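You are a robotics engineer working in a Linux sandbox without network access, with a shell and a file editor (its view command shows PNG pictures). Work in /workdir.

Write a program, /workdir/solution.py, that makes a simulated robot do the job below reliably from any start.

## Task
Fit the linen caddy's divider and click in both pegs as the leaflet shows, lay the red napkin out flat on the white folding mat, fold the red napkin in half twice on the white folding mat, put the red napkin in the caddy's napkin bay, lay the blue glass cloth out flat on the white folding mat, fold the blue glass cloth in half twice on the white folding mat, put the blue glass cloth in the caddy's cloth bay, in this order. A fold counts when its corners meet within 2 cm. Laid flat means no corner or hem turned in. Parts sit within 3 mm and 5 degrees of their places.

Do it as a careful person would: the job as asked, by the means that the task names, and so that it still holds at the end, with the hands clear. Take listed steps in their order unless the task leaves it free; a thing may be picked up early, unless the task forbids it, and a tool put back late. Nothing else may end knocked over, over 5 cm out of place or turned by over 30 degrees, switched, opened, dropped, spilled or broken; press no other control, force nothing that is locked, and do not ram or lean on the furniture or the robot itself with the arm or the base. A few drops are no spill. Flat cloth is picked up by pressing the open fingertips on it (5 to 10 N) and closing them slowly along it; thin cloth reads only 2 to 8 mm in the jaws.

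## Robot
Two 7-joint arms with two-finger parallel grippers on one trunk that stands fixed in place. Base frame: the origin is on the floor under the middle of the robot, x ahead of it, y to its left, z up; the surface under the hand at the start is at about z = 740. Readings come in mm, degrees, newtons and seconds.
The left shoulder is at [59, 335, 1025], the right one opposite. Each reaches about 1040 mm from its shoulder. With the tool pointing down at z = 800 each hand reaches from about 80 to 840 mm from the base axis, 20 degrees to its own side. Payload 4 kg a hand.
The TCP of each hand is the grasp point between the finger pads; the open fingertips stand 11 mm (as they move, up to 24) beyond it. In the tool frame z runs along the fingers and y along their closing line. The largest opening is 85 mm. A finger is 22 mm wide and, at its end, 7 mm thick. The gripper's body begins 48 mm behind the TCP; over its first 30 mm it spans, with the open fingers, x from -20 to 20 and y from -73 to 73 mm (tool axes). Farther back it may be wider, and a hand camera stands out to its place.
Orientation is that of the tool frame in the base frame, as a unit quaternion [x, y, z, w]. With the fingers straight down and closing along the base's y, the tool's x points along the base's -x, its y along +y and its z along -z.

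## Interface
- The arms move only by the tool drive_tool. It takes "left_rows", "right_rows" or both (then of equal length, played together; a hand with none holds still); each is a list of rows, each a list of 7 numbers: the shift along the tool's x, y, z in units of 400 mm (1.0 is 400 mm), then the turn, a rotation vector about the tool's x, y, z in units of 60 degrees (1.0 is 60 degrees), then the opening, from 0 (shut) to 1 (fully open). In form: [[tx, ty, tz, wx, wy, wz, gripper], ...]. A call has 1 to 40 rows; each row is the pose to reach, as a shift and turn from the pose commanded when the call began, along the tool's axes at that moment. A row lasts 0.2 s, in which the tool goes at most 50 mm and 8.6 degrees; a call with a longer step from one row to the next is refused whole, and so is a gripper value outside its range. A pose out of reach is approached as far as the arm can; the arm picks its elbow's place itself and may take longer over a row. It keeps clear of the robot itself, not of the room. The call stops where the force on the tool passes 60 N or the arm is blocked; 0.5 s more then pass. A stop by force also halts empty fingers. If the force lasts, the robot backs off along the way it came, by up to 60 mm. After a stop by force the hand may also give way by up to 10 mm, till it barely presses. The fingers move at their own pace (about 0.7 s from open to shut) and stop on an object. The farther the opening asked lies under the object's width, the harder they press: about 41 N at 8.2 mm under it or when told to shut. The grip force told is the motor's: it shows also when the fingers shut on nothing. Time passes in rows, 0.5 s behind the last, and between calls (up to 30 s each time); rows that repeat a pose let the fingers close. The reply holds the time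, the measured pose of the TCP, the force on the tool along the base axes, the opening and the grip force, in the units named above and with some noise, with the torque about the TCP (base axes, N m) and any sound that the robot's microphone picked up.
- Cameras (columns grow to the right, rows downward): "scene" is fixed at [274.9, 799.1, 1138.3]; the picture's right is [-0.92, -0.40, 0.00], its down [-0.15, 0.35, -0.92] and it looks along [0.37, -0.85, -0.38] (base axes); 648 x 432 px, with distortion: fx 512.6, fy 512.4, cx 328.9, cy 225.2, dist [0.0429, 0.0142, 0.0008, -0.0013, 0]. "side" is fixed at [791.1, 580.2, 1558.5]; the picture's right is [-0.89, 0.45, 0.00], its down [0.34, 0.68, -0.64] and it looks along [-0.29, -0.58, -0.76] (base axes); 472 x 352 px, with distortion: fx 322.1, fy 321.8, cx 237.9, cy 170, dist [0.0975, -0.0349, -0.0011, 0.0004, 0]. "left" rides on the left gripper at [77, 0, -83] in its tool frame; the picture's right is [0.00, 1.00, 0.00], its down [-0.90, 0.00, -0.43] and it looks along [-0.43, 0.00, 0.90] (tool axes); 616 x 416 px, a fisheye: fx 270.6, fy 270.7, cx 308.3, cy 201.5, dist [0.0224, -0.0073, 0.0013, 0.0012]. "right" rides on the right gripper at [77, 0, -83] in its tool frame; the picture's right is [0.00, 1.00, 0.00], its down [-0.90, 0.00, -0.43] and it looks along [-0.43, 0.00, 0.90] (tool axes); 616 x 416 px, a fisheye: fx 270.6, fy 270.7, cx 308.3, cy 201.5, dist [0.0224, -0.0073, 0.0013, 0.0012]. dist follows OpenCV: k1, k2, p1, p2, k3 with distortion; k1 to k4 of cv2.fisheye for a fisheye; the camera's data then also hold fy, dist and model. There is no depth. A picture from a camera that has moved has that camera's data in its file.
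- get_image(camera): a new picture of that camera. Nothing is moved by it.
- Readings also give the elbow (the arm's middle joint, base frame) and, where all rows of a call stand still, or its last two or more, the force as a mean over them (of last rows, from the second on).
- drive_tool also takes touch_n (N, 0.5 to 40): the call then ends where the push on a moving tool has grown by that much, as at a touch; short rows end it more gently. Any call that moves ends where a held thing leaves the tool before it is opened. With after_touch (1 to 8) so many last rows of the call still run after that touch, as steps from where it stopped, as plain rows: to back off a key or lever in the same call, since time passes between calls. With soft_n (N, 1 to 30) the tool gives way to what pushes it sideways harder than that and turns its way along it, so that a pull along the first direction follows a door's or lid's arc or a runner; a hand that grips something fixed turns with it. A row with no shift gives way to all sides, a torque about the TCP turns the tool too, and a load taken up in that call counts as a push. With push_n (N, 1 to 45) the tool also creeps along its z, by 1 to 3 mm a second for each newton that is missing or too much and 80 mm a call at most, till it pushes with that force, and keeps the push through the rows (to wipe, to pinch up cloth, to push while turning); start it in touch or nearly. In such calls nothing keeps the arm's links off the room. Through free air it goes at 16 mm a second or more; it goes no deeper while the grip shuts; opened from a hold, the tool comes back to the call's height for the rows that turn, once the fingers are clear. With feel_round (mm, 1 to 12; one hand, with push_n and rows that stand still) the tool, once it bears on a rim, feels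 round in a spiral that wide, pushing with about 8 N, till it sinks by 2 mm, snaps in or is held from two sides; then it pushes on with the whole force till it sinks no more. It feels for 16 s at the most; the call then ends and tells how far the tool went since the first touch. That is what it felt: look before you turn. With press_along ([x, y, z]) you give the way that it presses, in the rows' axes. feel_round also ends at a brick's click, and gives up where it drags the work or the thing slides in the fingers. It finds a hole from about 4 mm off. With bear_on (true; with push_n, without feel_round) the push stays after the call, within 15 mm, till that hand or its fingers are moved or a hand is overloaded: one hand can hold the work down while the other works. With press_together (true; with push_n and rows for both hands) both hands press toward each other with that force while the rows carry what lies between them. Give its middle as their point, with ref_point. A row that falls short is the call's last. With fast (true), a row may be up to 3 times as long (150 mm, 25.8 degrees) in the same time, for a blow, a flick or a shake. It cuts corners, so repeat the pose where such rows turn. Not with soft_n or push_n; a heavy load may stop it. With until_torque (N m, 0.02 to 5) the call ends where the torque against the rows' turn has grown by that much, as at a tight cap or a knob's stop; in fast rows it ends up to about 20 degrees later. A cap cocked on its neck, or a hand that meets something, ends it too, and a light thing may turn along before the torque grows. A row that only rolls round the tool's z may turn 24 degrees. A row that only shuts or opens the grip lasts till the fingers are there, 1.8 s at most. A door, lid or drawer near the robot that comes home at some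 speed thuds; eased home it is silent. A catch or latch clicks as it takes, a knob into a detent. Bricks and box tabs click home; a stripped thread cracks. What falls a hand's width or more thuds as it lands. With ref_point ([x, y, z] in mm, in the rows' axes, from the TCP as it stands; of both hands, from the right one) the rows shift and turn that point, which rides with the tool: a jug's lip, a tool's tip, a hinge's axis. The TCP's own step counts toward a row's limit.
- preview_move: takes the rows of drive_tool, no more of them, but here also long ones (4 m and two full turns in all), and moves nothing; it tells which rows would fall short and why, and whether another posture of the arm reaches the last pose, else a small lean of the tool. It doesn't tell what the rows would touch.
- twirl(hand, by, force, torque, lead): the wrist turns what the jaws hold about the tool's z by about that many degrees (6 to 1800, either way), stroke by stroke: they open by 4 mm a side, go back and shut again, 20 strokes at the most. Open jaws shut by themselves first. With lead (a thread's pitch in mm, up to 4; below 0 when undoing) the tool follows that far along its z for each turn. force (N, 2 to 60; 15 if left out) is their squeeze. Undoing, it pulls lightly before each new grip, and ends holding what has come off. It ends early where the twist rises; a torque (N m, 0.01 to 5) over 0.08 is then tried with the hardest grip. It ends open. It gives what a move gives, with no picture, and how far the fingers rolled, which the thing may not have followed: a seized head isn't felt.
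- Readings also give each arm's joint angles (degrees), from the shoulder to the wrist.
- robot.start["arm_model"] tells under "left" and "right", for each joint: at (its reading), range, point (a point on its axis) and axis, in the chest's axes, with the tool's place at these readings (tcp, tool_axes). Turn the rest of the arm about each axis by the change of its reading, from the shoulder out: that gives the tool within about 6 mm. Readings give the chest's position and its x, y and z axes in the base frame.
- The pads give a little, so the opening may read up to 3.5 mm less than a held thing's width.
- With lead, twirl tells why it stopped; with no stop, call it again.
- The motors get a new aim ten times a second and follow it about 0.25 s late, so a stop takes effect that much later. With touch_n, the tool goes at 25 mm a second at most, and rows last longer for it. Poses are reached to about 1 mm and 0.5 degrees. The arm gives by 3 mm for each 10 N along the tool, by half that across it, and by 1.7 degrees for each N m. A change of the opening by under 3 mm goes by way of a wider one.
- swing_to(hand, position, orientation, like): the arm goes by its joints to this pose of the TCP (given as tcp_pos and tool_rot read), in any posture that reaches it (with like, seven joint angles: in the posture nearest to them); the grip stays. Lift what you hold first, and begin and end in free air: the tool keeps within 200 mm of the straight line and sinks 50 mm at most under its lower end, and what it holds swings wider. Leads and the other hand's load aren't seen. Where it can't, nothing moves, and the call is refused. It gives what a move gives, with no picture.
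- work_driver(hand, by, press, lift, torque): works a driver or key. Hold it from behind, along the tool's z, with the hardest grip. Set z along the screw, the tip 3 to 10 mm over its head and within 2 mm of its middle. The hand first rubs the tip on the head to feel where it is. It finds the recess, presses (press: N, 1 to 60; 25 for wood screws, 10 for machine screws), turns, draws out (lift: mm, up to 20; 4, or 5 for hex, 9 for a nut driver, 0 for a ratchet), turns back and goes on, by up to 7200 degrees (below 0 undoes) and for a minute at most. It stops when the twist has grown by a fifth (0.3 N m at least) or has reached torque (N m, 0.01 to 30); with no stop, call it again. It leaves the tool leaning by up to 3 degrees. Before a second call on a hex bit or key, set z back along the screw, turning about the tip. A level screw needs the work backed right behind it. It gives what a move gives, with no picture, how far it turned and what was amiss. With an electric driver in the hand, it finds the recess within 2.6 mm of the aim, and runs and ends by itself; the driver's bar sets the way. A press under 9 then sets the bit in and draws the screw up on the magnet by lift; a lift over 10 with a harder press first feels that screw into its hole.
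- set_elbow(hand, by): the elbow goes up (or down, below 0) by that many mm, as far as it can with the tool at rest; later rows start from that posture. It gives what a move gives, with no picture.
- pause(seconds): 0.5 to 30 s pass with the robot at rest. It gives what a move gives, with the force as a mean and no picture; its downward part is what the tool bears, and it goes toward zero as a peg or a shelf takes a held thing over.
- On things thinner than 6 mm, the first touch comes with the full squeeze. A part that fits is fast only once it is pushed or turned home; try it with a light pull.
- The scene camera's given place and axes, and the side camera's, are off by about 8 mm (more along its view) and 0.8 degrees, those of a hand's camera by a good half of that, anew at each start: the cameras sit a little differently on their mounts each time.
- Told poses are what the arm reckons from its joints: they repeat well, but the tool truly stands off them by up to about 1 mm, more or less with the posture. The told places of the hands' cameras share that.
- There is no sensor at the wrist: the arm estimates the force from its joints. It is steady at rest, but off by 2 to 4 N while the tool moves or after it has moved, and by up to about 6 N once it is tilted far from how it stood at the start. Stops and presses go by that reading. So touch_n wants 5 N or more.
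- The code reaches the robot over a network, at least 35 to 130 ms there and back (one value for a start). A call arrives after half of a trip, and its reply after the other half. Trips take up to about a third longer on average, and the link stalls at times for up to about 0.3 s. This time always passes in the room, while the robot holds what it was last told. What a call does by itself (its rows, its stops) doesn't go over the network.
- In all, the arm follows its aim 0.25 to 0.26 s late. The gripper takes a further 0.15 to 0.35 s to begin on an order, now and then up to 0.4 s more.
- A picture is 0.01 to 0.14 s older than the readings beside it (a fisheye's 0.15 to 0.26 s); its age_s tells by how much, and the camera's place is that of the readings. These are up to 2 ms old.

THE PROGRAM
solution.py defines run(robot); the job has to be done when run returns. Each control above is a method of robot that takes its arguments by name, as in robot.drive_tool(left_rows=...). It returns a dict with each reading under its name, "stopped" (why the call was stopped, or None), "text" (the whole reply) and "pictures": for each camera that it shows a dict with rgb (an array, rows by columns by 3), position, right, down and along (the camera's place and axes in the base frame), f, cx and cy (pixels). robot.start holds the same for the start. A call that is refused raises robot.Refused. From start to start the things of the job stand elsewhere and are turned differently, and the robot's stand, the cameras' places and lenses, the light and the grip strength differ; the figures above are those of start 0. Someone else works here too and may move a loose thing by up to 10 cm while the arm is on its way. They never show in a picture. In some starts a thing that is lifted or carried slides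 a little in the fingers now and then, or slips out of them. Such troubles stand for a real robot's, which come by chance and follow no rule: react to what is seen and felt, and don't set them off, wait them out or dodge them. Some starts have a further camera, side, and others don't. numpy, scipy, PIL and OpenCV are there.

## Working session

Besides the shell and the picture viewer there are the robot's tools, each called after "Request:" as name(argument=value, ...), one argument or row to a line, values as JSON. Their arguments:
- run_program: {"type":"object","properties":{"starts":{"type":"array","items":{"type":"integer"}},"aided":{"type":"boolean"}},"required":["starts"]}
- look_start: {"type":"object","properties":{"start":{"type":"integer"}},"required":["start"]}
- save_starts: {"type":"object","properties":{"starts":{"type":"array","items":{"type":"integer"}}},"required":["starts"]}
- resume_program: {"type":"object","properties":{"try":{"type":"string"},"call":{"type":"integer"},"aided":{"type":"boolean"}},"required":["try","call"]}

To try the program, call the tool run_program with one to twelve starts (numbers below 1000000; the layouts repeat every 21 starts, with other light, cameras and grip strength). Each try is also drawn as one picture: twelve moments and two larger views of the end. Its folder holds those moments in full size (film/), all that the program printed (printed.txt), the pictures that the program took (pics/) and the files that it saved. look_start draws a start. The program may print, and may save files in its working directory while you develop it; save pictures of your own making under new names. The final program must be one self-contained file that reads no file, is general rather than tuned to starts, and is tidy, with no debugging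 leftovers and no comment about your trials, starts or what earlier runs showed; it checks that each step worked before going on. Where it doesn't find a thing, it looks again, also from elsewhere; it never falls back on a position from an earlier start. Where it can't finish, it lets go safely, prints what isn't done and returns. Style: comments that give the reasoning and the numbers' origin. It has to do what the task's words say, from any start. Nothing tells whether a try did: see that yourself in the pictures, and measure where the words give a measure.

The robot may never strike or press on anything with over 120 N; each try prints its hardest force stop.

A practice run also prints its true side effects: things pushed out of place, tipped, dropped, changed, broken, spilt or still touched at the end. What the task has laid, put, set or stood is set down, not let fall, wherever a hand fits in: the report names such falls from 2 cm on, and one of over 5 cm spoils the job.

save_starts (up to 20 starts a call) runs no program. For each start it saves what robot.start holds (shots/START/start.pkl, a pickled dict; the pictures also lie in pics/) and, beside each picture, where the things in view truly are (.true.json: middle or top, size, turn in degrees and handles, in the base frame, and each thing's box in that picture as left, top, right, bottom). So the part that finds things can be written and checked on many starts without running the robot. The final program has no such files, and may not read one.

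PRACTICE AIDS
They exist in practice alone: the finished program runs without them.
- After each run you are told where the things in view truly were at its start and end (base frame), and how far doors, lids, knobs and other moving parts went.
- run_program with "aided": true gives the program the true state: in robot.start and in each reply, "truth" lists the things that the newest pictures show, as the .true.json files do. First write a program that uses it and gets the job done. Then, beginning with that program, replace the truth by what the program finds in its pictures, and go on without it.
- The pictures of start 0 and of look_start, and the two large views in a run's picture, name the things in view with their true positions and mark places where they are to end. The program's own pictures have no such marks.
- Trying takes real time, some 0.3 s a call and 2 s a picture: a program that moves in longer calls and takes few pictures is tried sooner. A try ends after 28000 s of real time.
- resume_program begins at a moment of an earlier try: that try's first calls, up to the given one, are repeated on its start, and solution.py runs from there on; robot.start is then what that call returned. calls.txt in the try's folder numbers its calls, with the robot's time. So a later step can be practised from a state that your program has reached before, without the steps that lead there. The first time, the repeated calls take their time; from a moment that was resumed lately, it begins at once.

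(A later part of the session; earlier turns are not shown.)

```bash
cd /workdir; cat src/75_hands.py
```

```text
# ---------------------------------------------------------------- handling cloth

# A point of a hand's course. `tips` are places for the fingertips' lowest point, all with the same
# tool axes. The fingers close along `way`. `pitch` puts the wrist ahead along the way and `roll` to
# the left of it; each degree that reach takes from the pitch costs `firm`.
Station = collections.namedtuple('Station', 'tips way pitch firm opening roll care', defaults=(0, 0, 0))
# A pinch: the outer finger lands `outside` an edge and the inner one `width` mm farther `inward`.
# Of that width the outer finger covers `sweep`. It is lower by `drop`, which lets it scrape the mat.
# A leaning fingertip scrapes with one corner only, so each square degree of lean costs `care`.
Grip = collections.namedtuple('Grip', 'edge inward width outside sweep drop care')

WIPE = 38.0
LEANS = np.arange(-44, 45, 4.0)


def edge_grip(bench, edge, inward, width, outside=6, drop=2.2):
    """A pinch on the cloth's edge. The wider it is, the better it holds and the more it kinks the cloth.

    The inner finger holds the cloth still and the outer one sweeps, but only as far as the mat's
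    edge if it lands beside the mat: it would catch on that step."""
    steps = np.arange(0, width + 1, 2.0)
    ends = edge + (steps[:, None, None] - outside) * inward + np.outer([-11, 11], np.cross(UP, inward))
    inside = (MAT_HALF - np.abs((ends - bench.mat) @ bench.mat_axes)[..., :2]).min(2).max(1)
    catches = inside[0] < 2 and inside.max() > -2
    return Grip(edge, inward, width, outside, steps[np.argmax(inside > -4)] if catches else width, drop,
                np.interp(width, (44, 52), (0.15, 0.03)))


def anchor(grip):
    """Where the fingers meet."""
    return grip.edge + (grip.sweep - grip.outside) * grip.inward


def pinch_station(bench, grip):
    outer, inner = (grip.edge + (along - grip.outside) * grip.inward for along in (0, grip.width))
    drop = grip.drop + bench.floor(inner) - bench.floor(outer)
    return Station([at((outer + inner) / 2, bench.floor(outer))], grip.inward, -np.degrees(drop / grip.width), 4, grip.width, 0, grip.care)


def release_station(tips, way, pitch=15, wipe=WIPE):
    """Pinched cloth stands upright in the jaws; pitched ahead, it falls forward when they open."""
    return Station([tips, tips + wipe * way], way, pitch, 0.6, 16)


def hand_options(bench, hand, course, facing, liked):
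    """For each lean about the closing line that the hand may grip with: its cost and the poses along a course.

    `liked` is the lean of a grip that is already made."""
    arm, every = bench.bot.arm[hand], np.arange(len(LEANS))
    gripping = LEANS if liked is None else np.full(len(LEANS), liked)
    total, chosen, wound = (0.4 * np.abs(gripping) + course[0].care * gripping ** 2) * (liked is None), [], None
    for tips, way, pitch, firm, opening, roll, _ in course:
        # Only in free air may the hand roll otherwise than wished.
        changes, rolls = grid(np.arange(-60, 61, 5) if firm < 1 else [0],
                              roll + np.arange(-45, 46, 15) if firm < 0.3 else [roll]).T
        axes = turn(np.cross(UP, way), pitch + changes) @ tool(bearing(way) + 90 * facing, LEANS[:, None] - facing * rolls)
        offsets = -TIP * axes[..., 2] + (np.abs(axes[..., 2, :2]) @ [11, opening / 2 + 4])[..., None] * UP
        cost = firm * np.abs(changes) + 0.12 * np.abs(rolls - roll)
        for point in tips:
            cost = cost + np.interp(arm.slack(point + offsets, axes), (-300, 6, 60), (900, 1, 0))
            if point[2] < CADDY_FLOOR + 70:
                cost = cost + 8 * np.maximum(4 - clearance(point + offsets, axes, opening, bench.obstacles()), 0)
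        # A change of lean twists the cloth in the jaws, and the last joint can't pass from one of its ends to the other.
        twist = np.abs(LEANS - gripping[:, None])[..., None]
        cost = cost + (1e3 * twist if firm >= 1 else firm * (0.2 * twist + 0.012 * twist ** 2))
        last_joint = arm.wrist(tips[0] + offsets, axes)[3]
        cost = cost + np.interp(np.abs(last_joint), (110, 135, 160), (0, 2, 15))
        if wound is not None:
            cost = cost + np.maximum(np.abs(last_joint - wound[:, None, None]) - 100, 0)
        if not chosen and liked is not None:
            cost = cost + 1e3 * (every[:, None] != every)[..., None]
        best = np.unravel_index(cost.reshape(len(LEANS), -1).argmin(1), last_joint.shape)
        total, wound = total + cost[(every, *best)], last_joint[best]
        chosen.append([(tips[0] + offset, rot, None) for offset, rot in zip(offsets[best], axes[best])])
    return list(zip(total, zip(*chosen)))


def plan(bench, courses, facings=None, leans=None):
    """The cheapest poses along one or two hands' courses that keep the arms apart, and their cost.

    A facing is 1 for the camera left of the way and -1 for right."""
    options = [sorted((option for facing in ((1, -1) if facings is None else facings[hand])
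                       for option in hand_options(bench, hand, course, facing, leans[hand] if leans else None)),
                      key=lambda option: option[0])[:20] for hand, course in courses.items()]
    for choice in sorted(itertools.product(*options), key=lambda choice: sum(cost for cost, _ in choice)):
        poses = {hand: list(option[1]) for hand, option in zip(courses, choice)}
        if len(poses) == 1 or all(bench.bot.gap(*pair) > 28 for pair in zip(poses['left'], poses['right'])):
            return sum(cost for cost, _ in choice), poses
    return np.inf, None


def lean_of(axes):
    return np.degrees(np.arcsin(axes[2, 0]))


def facing_of(axes, way):
    return 1 if np.cross(way, axes[:, 0])[2] > 0 else -1


def facing_away(grips):
    """Facings that keep two hands' cameras on their outer sides."""
    middle = np.mean([anchor(grip) for grip in grips.values()], 0)
    return {h: (1 if np.cross(grip.inward, anchor(grip) - middle)[2] > 0 else -1,) for h, grip in grips.items()}


def hover(bench, grips, poses):
    """Go above the first poses of the courses, and tell whether the robot finds all of them in reach."""
    bot = bench.bot
    for hand in set(HANDS) - set(grips):
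        bench.alone(HANDS[hand == 'left'])
    # Hands that work side by side turn into their poses farther apart.
    middle = np.mean([poses[h][0][0] for h in grips], 0)
    aside = {h: unit(poses[h][0][0] - middle) * max(110 - length(poses[h][0][0] - middle), 0) for h in grips}
    bot.travel({h: (poses[h][0][0] + aside[h] + 60 * UP, poses[h][0][1], grip.width) for h, grip in grips.items()})
    bot.go({h: [(poses[h][0][0] + 35 * UP, None, None)] for h in grips}, step=30, rest=1)
    bot.raise_elbows(grips)
    joints(bench, 'hover')  #DEV
    return bot.reaches(poses)


def first_in_reach(bench, options):
    """Hover for the cheapest of (cost, grips, poses, ...) that the robot can carry out, and return it."""
    for option in sorted(options, key=lambda option: option[0])[:4]:
        if option[0] < 150 and hover(bench, *option[1:3]):
            return option
    raise Setback('the arms would not reach')


def pinch(bench, grips, poses, tries=3):
    """Press the open fingertips down and close them slowly, then lift a little to see that they hold."""
    bot = bench.bot
    for attempt in range(tries):
        # A miss has pushed the edge in, so the next try is wider on that side.
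        widths = {h: min(grip.width + P['wider'] * attempt, bot.FULL) for h, grip in grips.items()}
        sweeps = {h: (2 * grip.sweep / grip.width - 1) * grip.inward for h, grip in grips.items()}
        bot.go({h: [(poses[h][0][0] + 0.4 * (widths[h] - grip.width) * sweeps[h] + rise * UP, poses[h][0][1], widths[h])
                    for rise in (22, 22, 22, 4)[0 if attempt else 2:]] for h, grip in grips.items()}, step=30, rest=1)
        first = dict(widths)  #DEV
        for _ in range(3):
            # A row that only shuts would last till the fingers are there, hence the 0.3 mm to and fro.
            widths = {h: bot.opening(h) for h in grips}
            shares = np.r_[0, 0, np.linspace(0, 1, 3 + int(max(widths.values()) / 5)), 1]
            if not bot.drive({h: [(bot.place(h) + 0.42 * widths[h] * share * sweeps[h] + 0.3 * (k % 2) * grip.inward,
                                   bot.axes(h), widths[h] * (1 - share)) for k, share in enumerate(shares)]
                              for h, grip in grips.items()}, push_n=P['press'])['stopped']:
                break
        # The first 4 mm only take the push off, which lets the jaws finish closing.
        bot.drive({h: [(bot.place(h) + rise * UP + (rise - 4) / 2 * sweeps[h], bot.axes(h), 0) for rise in (4, 5, 12, 19, 19)] for h in grips})
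        print('  pinched', [(h[0], 'W%d' % first[h], 'lean%d' % lean_of(bot.axes(h)), bot.opening(h)) for h in grips], in_jaws(bench, grips))  #DEV
        grips = {h: grip for h, grip in grips.items() if not bot.holding(h, 1.15)}
        if not grips:
            return
    raise Setback('the fingers missed the cloth')


def room_ahead(bench, place, axes, opening, way, wanted):
    """How much of a wanted way a hand can go before it comes within 3 mm of the caddy or the holder."""
    steps = np.arange(0, wanted + 1, 2.0)
    blocked = clearance(place + steps[:, None] * way, axes, opening, bench.obstacles()) < 3
    return steps[max(blocked.argmax() - 1, 0)] if blocked.any() else wanted


def release(bench, ways, wipe=WIPE):
    """Open while moving on, so that the rear finger stays behind the cloth and then strokes it down."""
    bot = bench.bot
    starts = {h: bot.place(h) for h in ways}
    room = {h: room_ahead(bench, starts[h], bot.axes(h), 16, way, wipe) for h, way in ways.items()}
    bot.drive({h: [(starts[h] + min(ahead, room[h]) * way, bot.axes(h), 16) for ahead in (0, 1, 3, 5, 6, 6)] for h, way in ways.items()})
    bot.go({h: [(starts[h] + room[h] * way + rise * UP, None, None) for rise in (0, 30)] for h, way in ways.items()}, step=12)


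def lay_hem(bench, ways):
    """Let go of a hem that stands in the jaws, and turn it down.

    The rear finger follows the hem's own arc: a level stroke would drag the cloth along."""
    bot = bench.bot
    starts = {h: bot.place(h) for h in ways}
    room = {h: room_ahead(bench, starts[h] - 3 * UP, bot.axes(h), 14, way, 24) for h, way in ways.items()}
    arc = (0, 0), (1, 0), (3, 0), (5, 0), (5, 0), (5, 7), (5, 14), (12, 13), (18, 9), (22, 3), (24, -2), (24, -3), (24, -3), (24, 8), (24, 35)
    print('  room', room)  #DEV
    bot.drive({h: [(starts[h] + min(ahead, room[h]) * way + rise * UP, bot.axes(h), 14) for ahead, rise in arc] for h, way in ways.items()})


def smoothing_station(bench, pin, outward, pitch):
    return Station([at(pin + along * outward, bench.floor(pin) + 1.5) for along in (4, 35)], outward, -pitch, 4, 70, 0, 0.03)


def smooth(bench, pins, pitch=1.2):
    """Hold the cloth down with one finger and sweep the other one outward over it, by opening the jaws.

    That turns down what stands up, opens what is turned in on top and draws out ridges, all without
    shifting the cloth. `pins` lists (where the holding finger goes, the way outward); two hands
    work at a time where they can."""
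    bot, pins = bench.bot, list(pins)

    def pose(hand, opening, rise):
        station, axes = stations[hand], poses[hand][0][1]
        across = axes[:, 1] * np.sign(axes[:, 1] @ station.way)
        return (station.tips[0] + (opening / 2 - 4) * across - finger_reach(opening) * axes[:, 2]
                + (11 * abs(axes[2, 0]) + rise) * UP, axes)

    while pins:
        options = []
        for shares in [{h: 0} for h in HANDS] + [dict(zip(HANDS, pair)) for k in range(1, len(pins)) for pair in ((0, k), (k, 0))]:
            if len(shares) == 1 or (pins[shares['left']][0] - pins[shares['right']][0])[1] > 120:
                stations = {h: smoothing_station(bench, *pins[k], pitch) for h, k in shares.items()}
                cost, poses = plan(bench, {h: [station] for h, station in stations.items()})
                options.append((cost - 12 * len(shares), shares, stations, poses))
        cost, shares, stations, poses = min(options, key=lambda option: option[0])
        pins = [pin for k, pin in enumerate(pins) if k not in shares.values()]
        if cost > 60:
            print('  smooth skipped', round(cost))  #DEV
            continue
        bot.travel({h: (*pose(h, 8, 30), 8) if h in shares else bot.parked(h) for h in HANDS}, level=830)
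        bot.go({h: [(*pose(h, 8, 4), 8)] for h in shares}, step=25, rest=1)
        # The fingers begin a row later than the arm, so they are told a row earlier.
        openings = np.r_[8, 8, 8, np.linspace(8, 70, 13), 70, 70]
        bot.drive({h: [(*pose(h, before, 4 - 0.3 * (k % 2)), opening) for k, (before, opening) in enumerate(zip(openings, openings[1:]))]
                   for h in shares}, push_n=P['ironF'])
        print('  smoothed', round(cost), [(h[0], 'lean%d' % lean_of(bot.axes(h)), 'z%.1f' % (bot.place(h) - pose(h, 70, 0)[0])[2], bot.opening(h), bot.force(h).round().tolist()) for h in shares], bot.state['stopped'] or '')  #DEV
        bot.go({h: [(bot.place(h) + 30 * UP, None, None)] for h in shares}, step=25)


def drag(bench, hand):
    """Let the cloth hang from one hand and lay it out toward the right, so that a corner trails on the mat."""
    bot = bench.bot
    start, end = bench.on_mat(10, 135), bench.on_mat(P['drag_x'], -215)
    way = unit(end - start)
    # The longest hang is the diagonal, 420 mm.
    course = [Station([start + (end - start) * share + rise * UP], way, 10, 0.1)
              for share, rise in ((0, 420), (0.05, 330), (0.45, 150), (0.86, 45))]
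    poses = plan(bench, {hand: course + [release_station(end + 6 * UP, way, 25)]}, leans={hand: 0})[1][hand]
    bot.travel({hand: poses[0]}, rest=2, level=1020)
    bot.raise_elbows([hand])
    bot.go({hand: poses[1:]}, step=35)
    head = bot.tips(hand)
    release(bench, {hand: way})
    return head, way


def put_down(bench):
    """After a setback: lay down whatever cloth is still held, and lift the hands clear."""
    bot = bench.bot
    high = [h for h in HANDS if bot.holding(h) and bot.tips(h)[2] > CADDY_RIM + 30]
    try:
        if len(high) == 2:
            # The plain way for two hands: ahead and down as far as they get, without turning.
            shift = bench.on_mat(110, -20, MAT_TOP + 25) - (bot.tips('left') + bot.tips('right')) / 2
            bot.drive({h: bot.between(bot.pose(h), (bot.place(h) + shift, bot.axes(h), 0), 16) for h in HANDS})
            high = [h for h in HANDS if bot.tips(h)[2] > CADDY_RIM + 30][-1:]
        free = [h for h in HANDS if h not in high]
        bot.go({h: [(None, None, max(bot.asked[h], 25))] for h in free}, rest=3)
        bot.travel({h: bot.parked(h) for h in free})
        for hand in high:
            drag(bench, hand)
    except Setback as trouble:
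        print('  put_down:', trouble)  #DEV
        for hand in HANDS:
            if bot.holding(hand):
                place, axes, _ = bot.pose(hand)
                level = CADDY_RIM + 60 if clearance(at(place, MAT_TOP + 45), axes, 30, bench.obstacles()) < 5 else MAT_TOP + 45
                bot.drive({hand: bot.between(bot.pose(hand), (at(place, level), axes, 0), 14)})
            bot.drive({hand: [(bot.place(hand) + rise * UP, bot.axes(hand), 40) for rise in (0, 0, 0, 30, 60)]})
```

```bash
cd /workdir; cat src/80_cloth.py
```

```text
# ---------------------------------------------------------------- laying flat

SIDE = {'left': 1, 'right': -1}


def lifting_course(bench, grips, hand):
    """From two pinches straight up, then round and over until the cloth hangs across the mat."""
    tips = {h: anchor(grip) - 4 * grip.inward for h, grip in grips.items()}
    line, middle, grip = tips['left'] - tips['right'], (tips['left'] + tips['right']) / 2, grips[hand]
    swing, square = wrap(bearing(bench.mat_axes[:, 1]) - bearing(line)), unit(np.cross(line, UP))
    # The closing line turns the short way until it is square to the line between the hands.
    ahead, first = 1 if square @ grip.inward > 0 else -1, pinch_station(bench, grip)
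    return [first._replace(way=ahead * first.way, pitch=ahead * first.pitch),
            Station([at(tips[hand], MAT_TOP + 90)], ahead * grip.inward, 0, 0.19)] + [
        Station([at(middle + moved * (bench.mat - middle) + SIDE[hand] * turn(UP, swung * swing) @ line / 2, MAT_TOP + rise)],
                turn(UP, swung * swing) @ square, 0, 0.1, 0, 28 * SIDE[hand])
        for moved, swung, rise in ((0.3, 0, 200), (0.7, 0.2, 290), (1, 0.6, 320), (1, 1, 320))]


def laying_course(bench, hand, span, hang, ahead, aside, beyond):
    """Lay the hanging cloth down away from the robot, dragging it, until the hands are `ahead` of the mat's middle.

    With `beyond` its hem is first let down past the table's edge, 197 mm before the mat's middle.
    Drawn up over that edge and over the mat's, the trailing tips can't get under the cloth."""
    x, side = bench.mat_axes[:, 0], SIDE[hand]
    if beyond:
        path = (-185, hang + 32), (-222, hang + 15), (-222, hang - 50), (-150, hang - 70), (ahead - 160, 140), (ahead - 85, 60)
    else:
        path = (ahead - hang - 40, hang + 30), (ahead - hang - 22, hang - 5), (ahead - hang + 45, hang - 50), (ahead - 110, 100)
    y = aside + side * span / 2
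    # A corner is let go along its diagonal and well pitched, else its tip keeps standing up.
    return [Station([bench.on_mat(along, y, MAT_TOP + rise)], x, 12, 0.1, 0, 28 * side) for along, rise in path] + [
        Station([bench.on_mat(ahead - 45, y, MAT_TOP + 30)], turn(UP, 30 * side) @ x, 20, 0.2),
        release_station(bench.on_mat(ahead, y, MAT_TOP + 4), turn(UP, 45 * side) @ x, 20, wipe=10)]


def turns_over(grips):
    """Whether the side that is now on top will lie underneath."""
    line = grips['left'].edge - grips['right'].edge
    return sum(np.cross(grip.inward, line)[2] for grip in grips.values()) > 0


def pair_plans(bench, grips):
    """The ways to share two grips between the hands, as (cost, grips, poses)."""
    for one, other in (grips, grips[::-1]):
        line, taken = one.edge - other.edge, {'left': one, 'right': other}
        # The arms don't cross: the left hand is the left one, or at the cloth's left side the far one.
        if unit(line) @ bench.mat_axes[:, 1] > (-0.4 if unit(line) @ bench.mat_axes[:, 0] > 0 else 0.35):
            cost, poses = plan(bench, {h: lifting_course(bench, taken, h) + laying_course(
                bench, h, min(length(line) + 10, 285), 280, 135, 0, False) for h in HANDS})
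            yield cost, taken, poses


def stretch(bench, longest):
    """Move the hands apart until the cloth between them is taut. Returns their span."""
    bot, across, zero = bench.bot, bench.mat_axes[:, 1], None
    while True:
        span = length(bot.tips('left') - bot.tips('right')) + 10
        bot.go({h: [(bot.place(h) + SIDE[h] * 5 * across, None, None)] for h in HANDS})
        pull = (bot.force('right') - bot.force('left')) @ across / 2
        # The force reading shifts by a few newtons whenever the arms start to move, so the first step sets its zero.
        zero = pull if zero is None else zero
        print(' %.0f:%.1f' % (span, pull - zero), end='')  #DEV
        if not all(bot.holding(h) for h in HANDS):
            raise Setback('the cloth slid from the fingers')
        if pull - zero > 3 or span > longest:
            return span - 1.2 * (pull - zero) - 2


def spread(bench, grips, poses, size, odds):
    """Lift the cloth by two pinches, pull it taut between them and lay it out on the mat."""
    bot, x = bench.bot, bench.mat_axes[:, 0]
    pinch(bench, grips, poses)
    # A clean tip reads 2.4 mm at the most and takes 6 mm from the span; a kinked one takes more.
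    held = sum(np.interp(bot.opening(h), (2.2, 3), (6, 16)) for h in HANDS)
    odds = {h: odds[h] if bot.opening(h) < 4.5 else min(odds[h], 0.5) for h in HANDS}
    bot.go({h: poses[h][1:6] for h in HANDS}, step=45, rest=1)
    bot.raise_elbows(HANDS)
    span = stretch(bench, length(size))
    cloth_probe(bench, 'hanging span %.0f' % span)  #DEV
    misses = np.abs(span + held - size)
    # The left hand stays 150 mm from the mat's middle at most, which leaves room beside the caddy.
    if misses.min() < 28:
        hang = size[1 - misses.argmin()] - held / 2
        ahead, aside = (hang - held / 2) / 2, min(5, 152 - (span + held) / 2)
    elif span > size.max():
        hang, ahead, aside = 230, 90, 135 - span / 2
    else:
        # The hem below the likelier corner comes to lie near the mat's middle.
        hang, ahead, aside = size.max(), 130, min((odds['right'] - odds['left']) * span / 3, 115 - span / 2)
    for beyond in (True, False)[int(misses.min() >= 28 or not P['beyond']):]:
        courses = {h: laying_course(bench, h, span, hang, ahead, aside, beyond) for h in HANDS}
        cost, poses = plan(bench, courses, {h: (facing_of(bot.axes(h), x),) for h in HANDS}, {h: 0 for h in HANDS})
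        print('  lay: held %.0f' % held, misses, 'beyond', beyond, 'cost %.0f' % cost, 'flip', turns_over(grips))  #DEV
        if cost < 300 and bot.reaches(poses):
            break
    else:
        raise Setback('the arms would not reach')
    bot.go({h: poses[h][:1 + beyond] for h in HANDS}, step=35, rest=3)
    bot.go({h: poses[h][1 + beyond:] for h in HANDS}, step=30)
    heads = [(bot.tips(h), 0.95 if misses.min() < 12 else odds[h]) for h in HANDS]
    cloth_probe(bench, 'down ' + in_jaws(bench, HANDS))  #DEV
    release(bench, {h: course[-1].way for h, course in courses.items()}, wipe=10)
    return heads, x


def corner_odds(outline, trail):
    """The outline's vertices with the chance that each is a corner of the cloth.

    A crease meets a hem at 90 degrees or more, so a sharper vertex is a corner unless a pinch made
    it. What trails last behind the hands hung lowest, and that is always a corner."""
    vertices, odds = outline.vertices(), []
    for vertex in vertices:
        chance = np.interp(vertex.angle, (95, 115, 150), (0.8, 0.3, 0.05))
        if trail is not None:
            heads, way = trail
            if vertex.point @ way < (outline.rim @ way).min() + 12:
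                chance = max(chance, np.interp(vertex.angle, (110, 150), (0.95, 0.5)))
            for head, was in heads:
                if length((vertex.point - head)[:2]) < 45:
                    chance = was * np.interp(vertex.angle, (115, 150), (1, 0.5))
        odds.append(chance)
    return vertices, odds


def promising_pairs(outline, size, trail):
    """Pairs of vertices for the two hands, as (promise, vertices, their odds of being corners)."""
    pairs = []
    for (a, p), (b, q) in itertools.combinations(zip(*corner_odds(outline, trail)), 2):
        apart = length(a.point - b.point)
        if apart < 105:
            continue
        match = np.interp(min(np.abs(apart + 4 - size)), (14, 35), (1, 0))
        straight = min(outline.waviness(a.index, b.index), outline.waviness(b.index, a.index)) < 16
        # Two neighbouring corners end the search. A corner and a point of its hem bring a neighbour to light.
        neighbours = 0 if apart > size.max() + 20 else 0.35 + 0.4 * match + 0.25 * match * straight
        ending = max(p * q, 0.5 * match * max(p, q)) * neighbours
        opening = max(p, q) * (0.2 + 0.2 * straight + 0.1 * min(apart / 200, 1)) * (apart < size.max() + 20)
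        # Taking the same two points again would change little.
        again = trail is not None and all(any(length((v.point - head)[:2]) < 50 for head, _ in trail[0]) for v in (a, b))
        pairs.append(((ending + (1 - ending) * opening) * (0.25 if again else 1), (a, b), (p, q)))
    return pairs


def vertex_grip(bench, vertex, chance, veer):
    """A fold springs out of the narrow pinch that suits a corner."""
    width = np.interp(chance, (0.5, 0.8, 0.9), (52, 42, P['tipW']))
    return edge_grip(bench, vertex.point, turn(UP, veer) @ vertex.inward, width, 9, width * np.radians(3))


def drag_by_an_edge(bench, outline, trail, missed):
    """Drag the cloth over the mat by its likeliest corner."""
    options = []
    for vertex, chance in zip(*corner_odds(outline, trail)):
        for hand, veer in itertools.product(HANDS, (0, -30, 30)):
            grip = vertex_grip(bench, vertex, chance, veer)
            cost, poses = plan(bench, {hand: [pinch_station(bench, grip)]})
            cost += 0.1 * abs(veer) + 25 * (hand == 'left') + 40 * (1 - chance)
            options.append((cost + 30 * sum(length(vertex.point - point) < 25 for point in missed), {hand: grip}, poses, chance))
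    _, grips, poses, chance = first_in_reach(bench, options)
    mark(bench, 'drag', list(grips.values()), [chance])  #DEV
    missed += [grip.edge for grip in grips.values()]
    pinch(bench, grips, poses)
    head, way = drag(bench, *grips)
    return [(head, chance)], way


def sides(outline, corners):
    """Like promising_pairs(), for a cloth that lies nearly flat."""
    vertices = []
    for corner in corners:
        inward = unit(corners.mean(0) - corner)
        near = outline.rim[length(np.cross(outline.rim - corner, inward)) < 11]
        vertices.append(Vertex(0, corner + ((near - corner) @ inward).min() * inward, inward, 90))
    return [(0.9, (vertices[k - 1], vertices[k]), (0.95, 0.95)) for k in range(4)]


def spread_once(bench, outline, size, pairs, trail, missed):
    """The most promising move that the arms can make. Returns where the hands let go, and their way.

    `missed` lists the points where a move has failed since the cloth last changed."""
    best = -np.inf, None
    pairs = [(promise * 0.6 ** sum(length(v.point - point) < 25 for v in pair for point in missed), pair, odds)
             for promise, pair, odds in pairs if length((outline.middle - bench.mat)[:2]) < 200]
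    for promise, pair, odds in sorted(pairs, key=lambda pair: -pair[0])[:6]:
        for veers in [(0, 0)] + list(itertools.product((25, -25), repeat=2)):
            if promise - 0.1 * any(veers) <= max(best[0], 0.12):
                break
            grips = [vertex_grip(bench, *choice) for choice in zip(pair, odds, veers)]
            for cost, taken, poses in pair_plans(bench, grips):
                # A pinch turns a tip under. Only if the cloth is turned over does it come to the top, to be smoothed out.
                merit = promise * (1 if turns_over(taken) else 1 - 0.4 * promise ** 2) - 0.1 * any(veers) - max(cost - 45, 0) / 200
                if cost < 130 and merit > best[0]:
                    best = merit, (taken, poses, size, dict(zip(HANDS, odds if taken['left'] is grips[0] else odds[::-1])))
                    best_cost = cost  #DEV
    if best[1] is None:
        return drag_by_an_edge(bench, outline, trail, missed)
    mark(bench, 'pair %.2f cost %.0f' % (best[0], best_cost), list(best[1][0].values()), list(best[1][3].values()))  #DEV
    missed += [grip.edge for grip in best[1][0].values()]
    if not hover(bench, *best[1][:2]):
        raise Setback('the arms would not reach')
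    return spread(bench, *best[1])


def flatness(outline, size):
    """None unless the cloth lies open; else its corners, how far short of each it ends, and whether its hems lie well."""
    if outline.area < 0.85 * size.prod():
        return None
    corners, gaps = outline.corners()
    ends = [outline.nearest(corner) for corner in corners]
    waves = max(outline.waviness(ends[k - 1], ends[k]) for k in range(4))
    sides = length(corners - np.roll(corners, 1, 0))
    short = min((np.tile(wanted, 2) - sides for wanted in (size, size[::-1])), key=lambda short: np.abs(short).sum()).max()
    print('  flat? gaps', gaps, 'waves %.0f short %.0f area %.2f' % (waves, short, outline.area / size.prod()))  #DEV
    if gaps.max() > 45 or waves > 35 or short > 45:
        return None
    # A hem that is turned in takes 20 mm or more from the outline, and a blunt corner some of that too.
    return corners, gaps, max(waves - 4, short) < 16 + max(gaps.max() - 10, 0) and outline.area > 0.955 * size.prod()


def lay_flat(bench, colour, around):
    """Returns the flat cloth's outline."""
    size, trail, missed, smoothed = CLOTH_SIDES[colour], None, [], 0
    for _ in range(ROUNDS):
        outline = see_cloth(bench, colour, around)
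        around = outline.middle
        corners, gaps, even = flatness(outline, size) or (None, None, False)
        defects(bench, corners, gaps)  #DEV
        # A tip that stands upright falls 9 mm short of its corner, one that is turned in 12 mm or more.
        if smoothed and even and gaps.max() < 9 and np.all(np.abs((corners - bench.mat) @ bench.mat_axes)[:, :2] < MAT_HALF + 10):
            return outline
        if smoothed and bench.bot.state['time_s'] > P['until'] and corners is not None: return outline  #DEV
        if bench.bot.state['time_s'] > P['until'] + 60: break  #DEV
        try:
            if corners is not None and (smoothed == 0 or smoothed < 3 and gaps.max() > 8):
                outward = unit(corners - corners.mean(0))
                smooth(bench, [(corner - max(62, 2 * gap + 10) * way, way) for corner, way, gap in zip(corners, outward, gaps) if gap > 8 or not smoothed])
                smoothed += 1
            else:
                pairs = promising_pairs(outline, size, trail) if corners is None else sides(outline, corners)
                trail = spread_once(bench, outline, size, pairs, trail, missed)
                around, missed, smoothed = bench.mat, [], 0
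        except Setback as trouble:
            print('Laying out the %s cloth: %s.' % (colour, trouble))
            if any(bench.bot.tips(h)[2] > CADDY_RIM + 30 and bench.bot.asked[h] == 0 for h in HANDS):
                trail, missed, around = None, [], bench.mat
            put_down(bench)
    raise Setback("the %s cloth won't lie flat" % colour)
```

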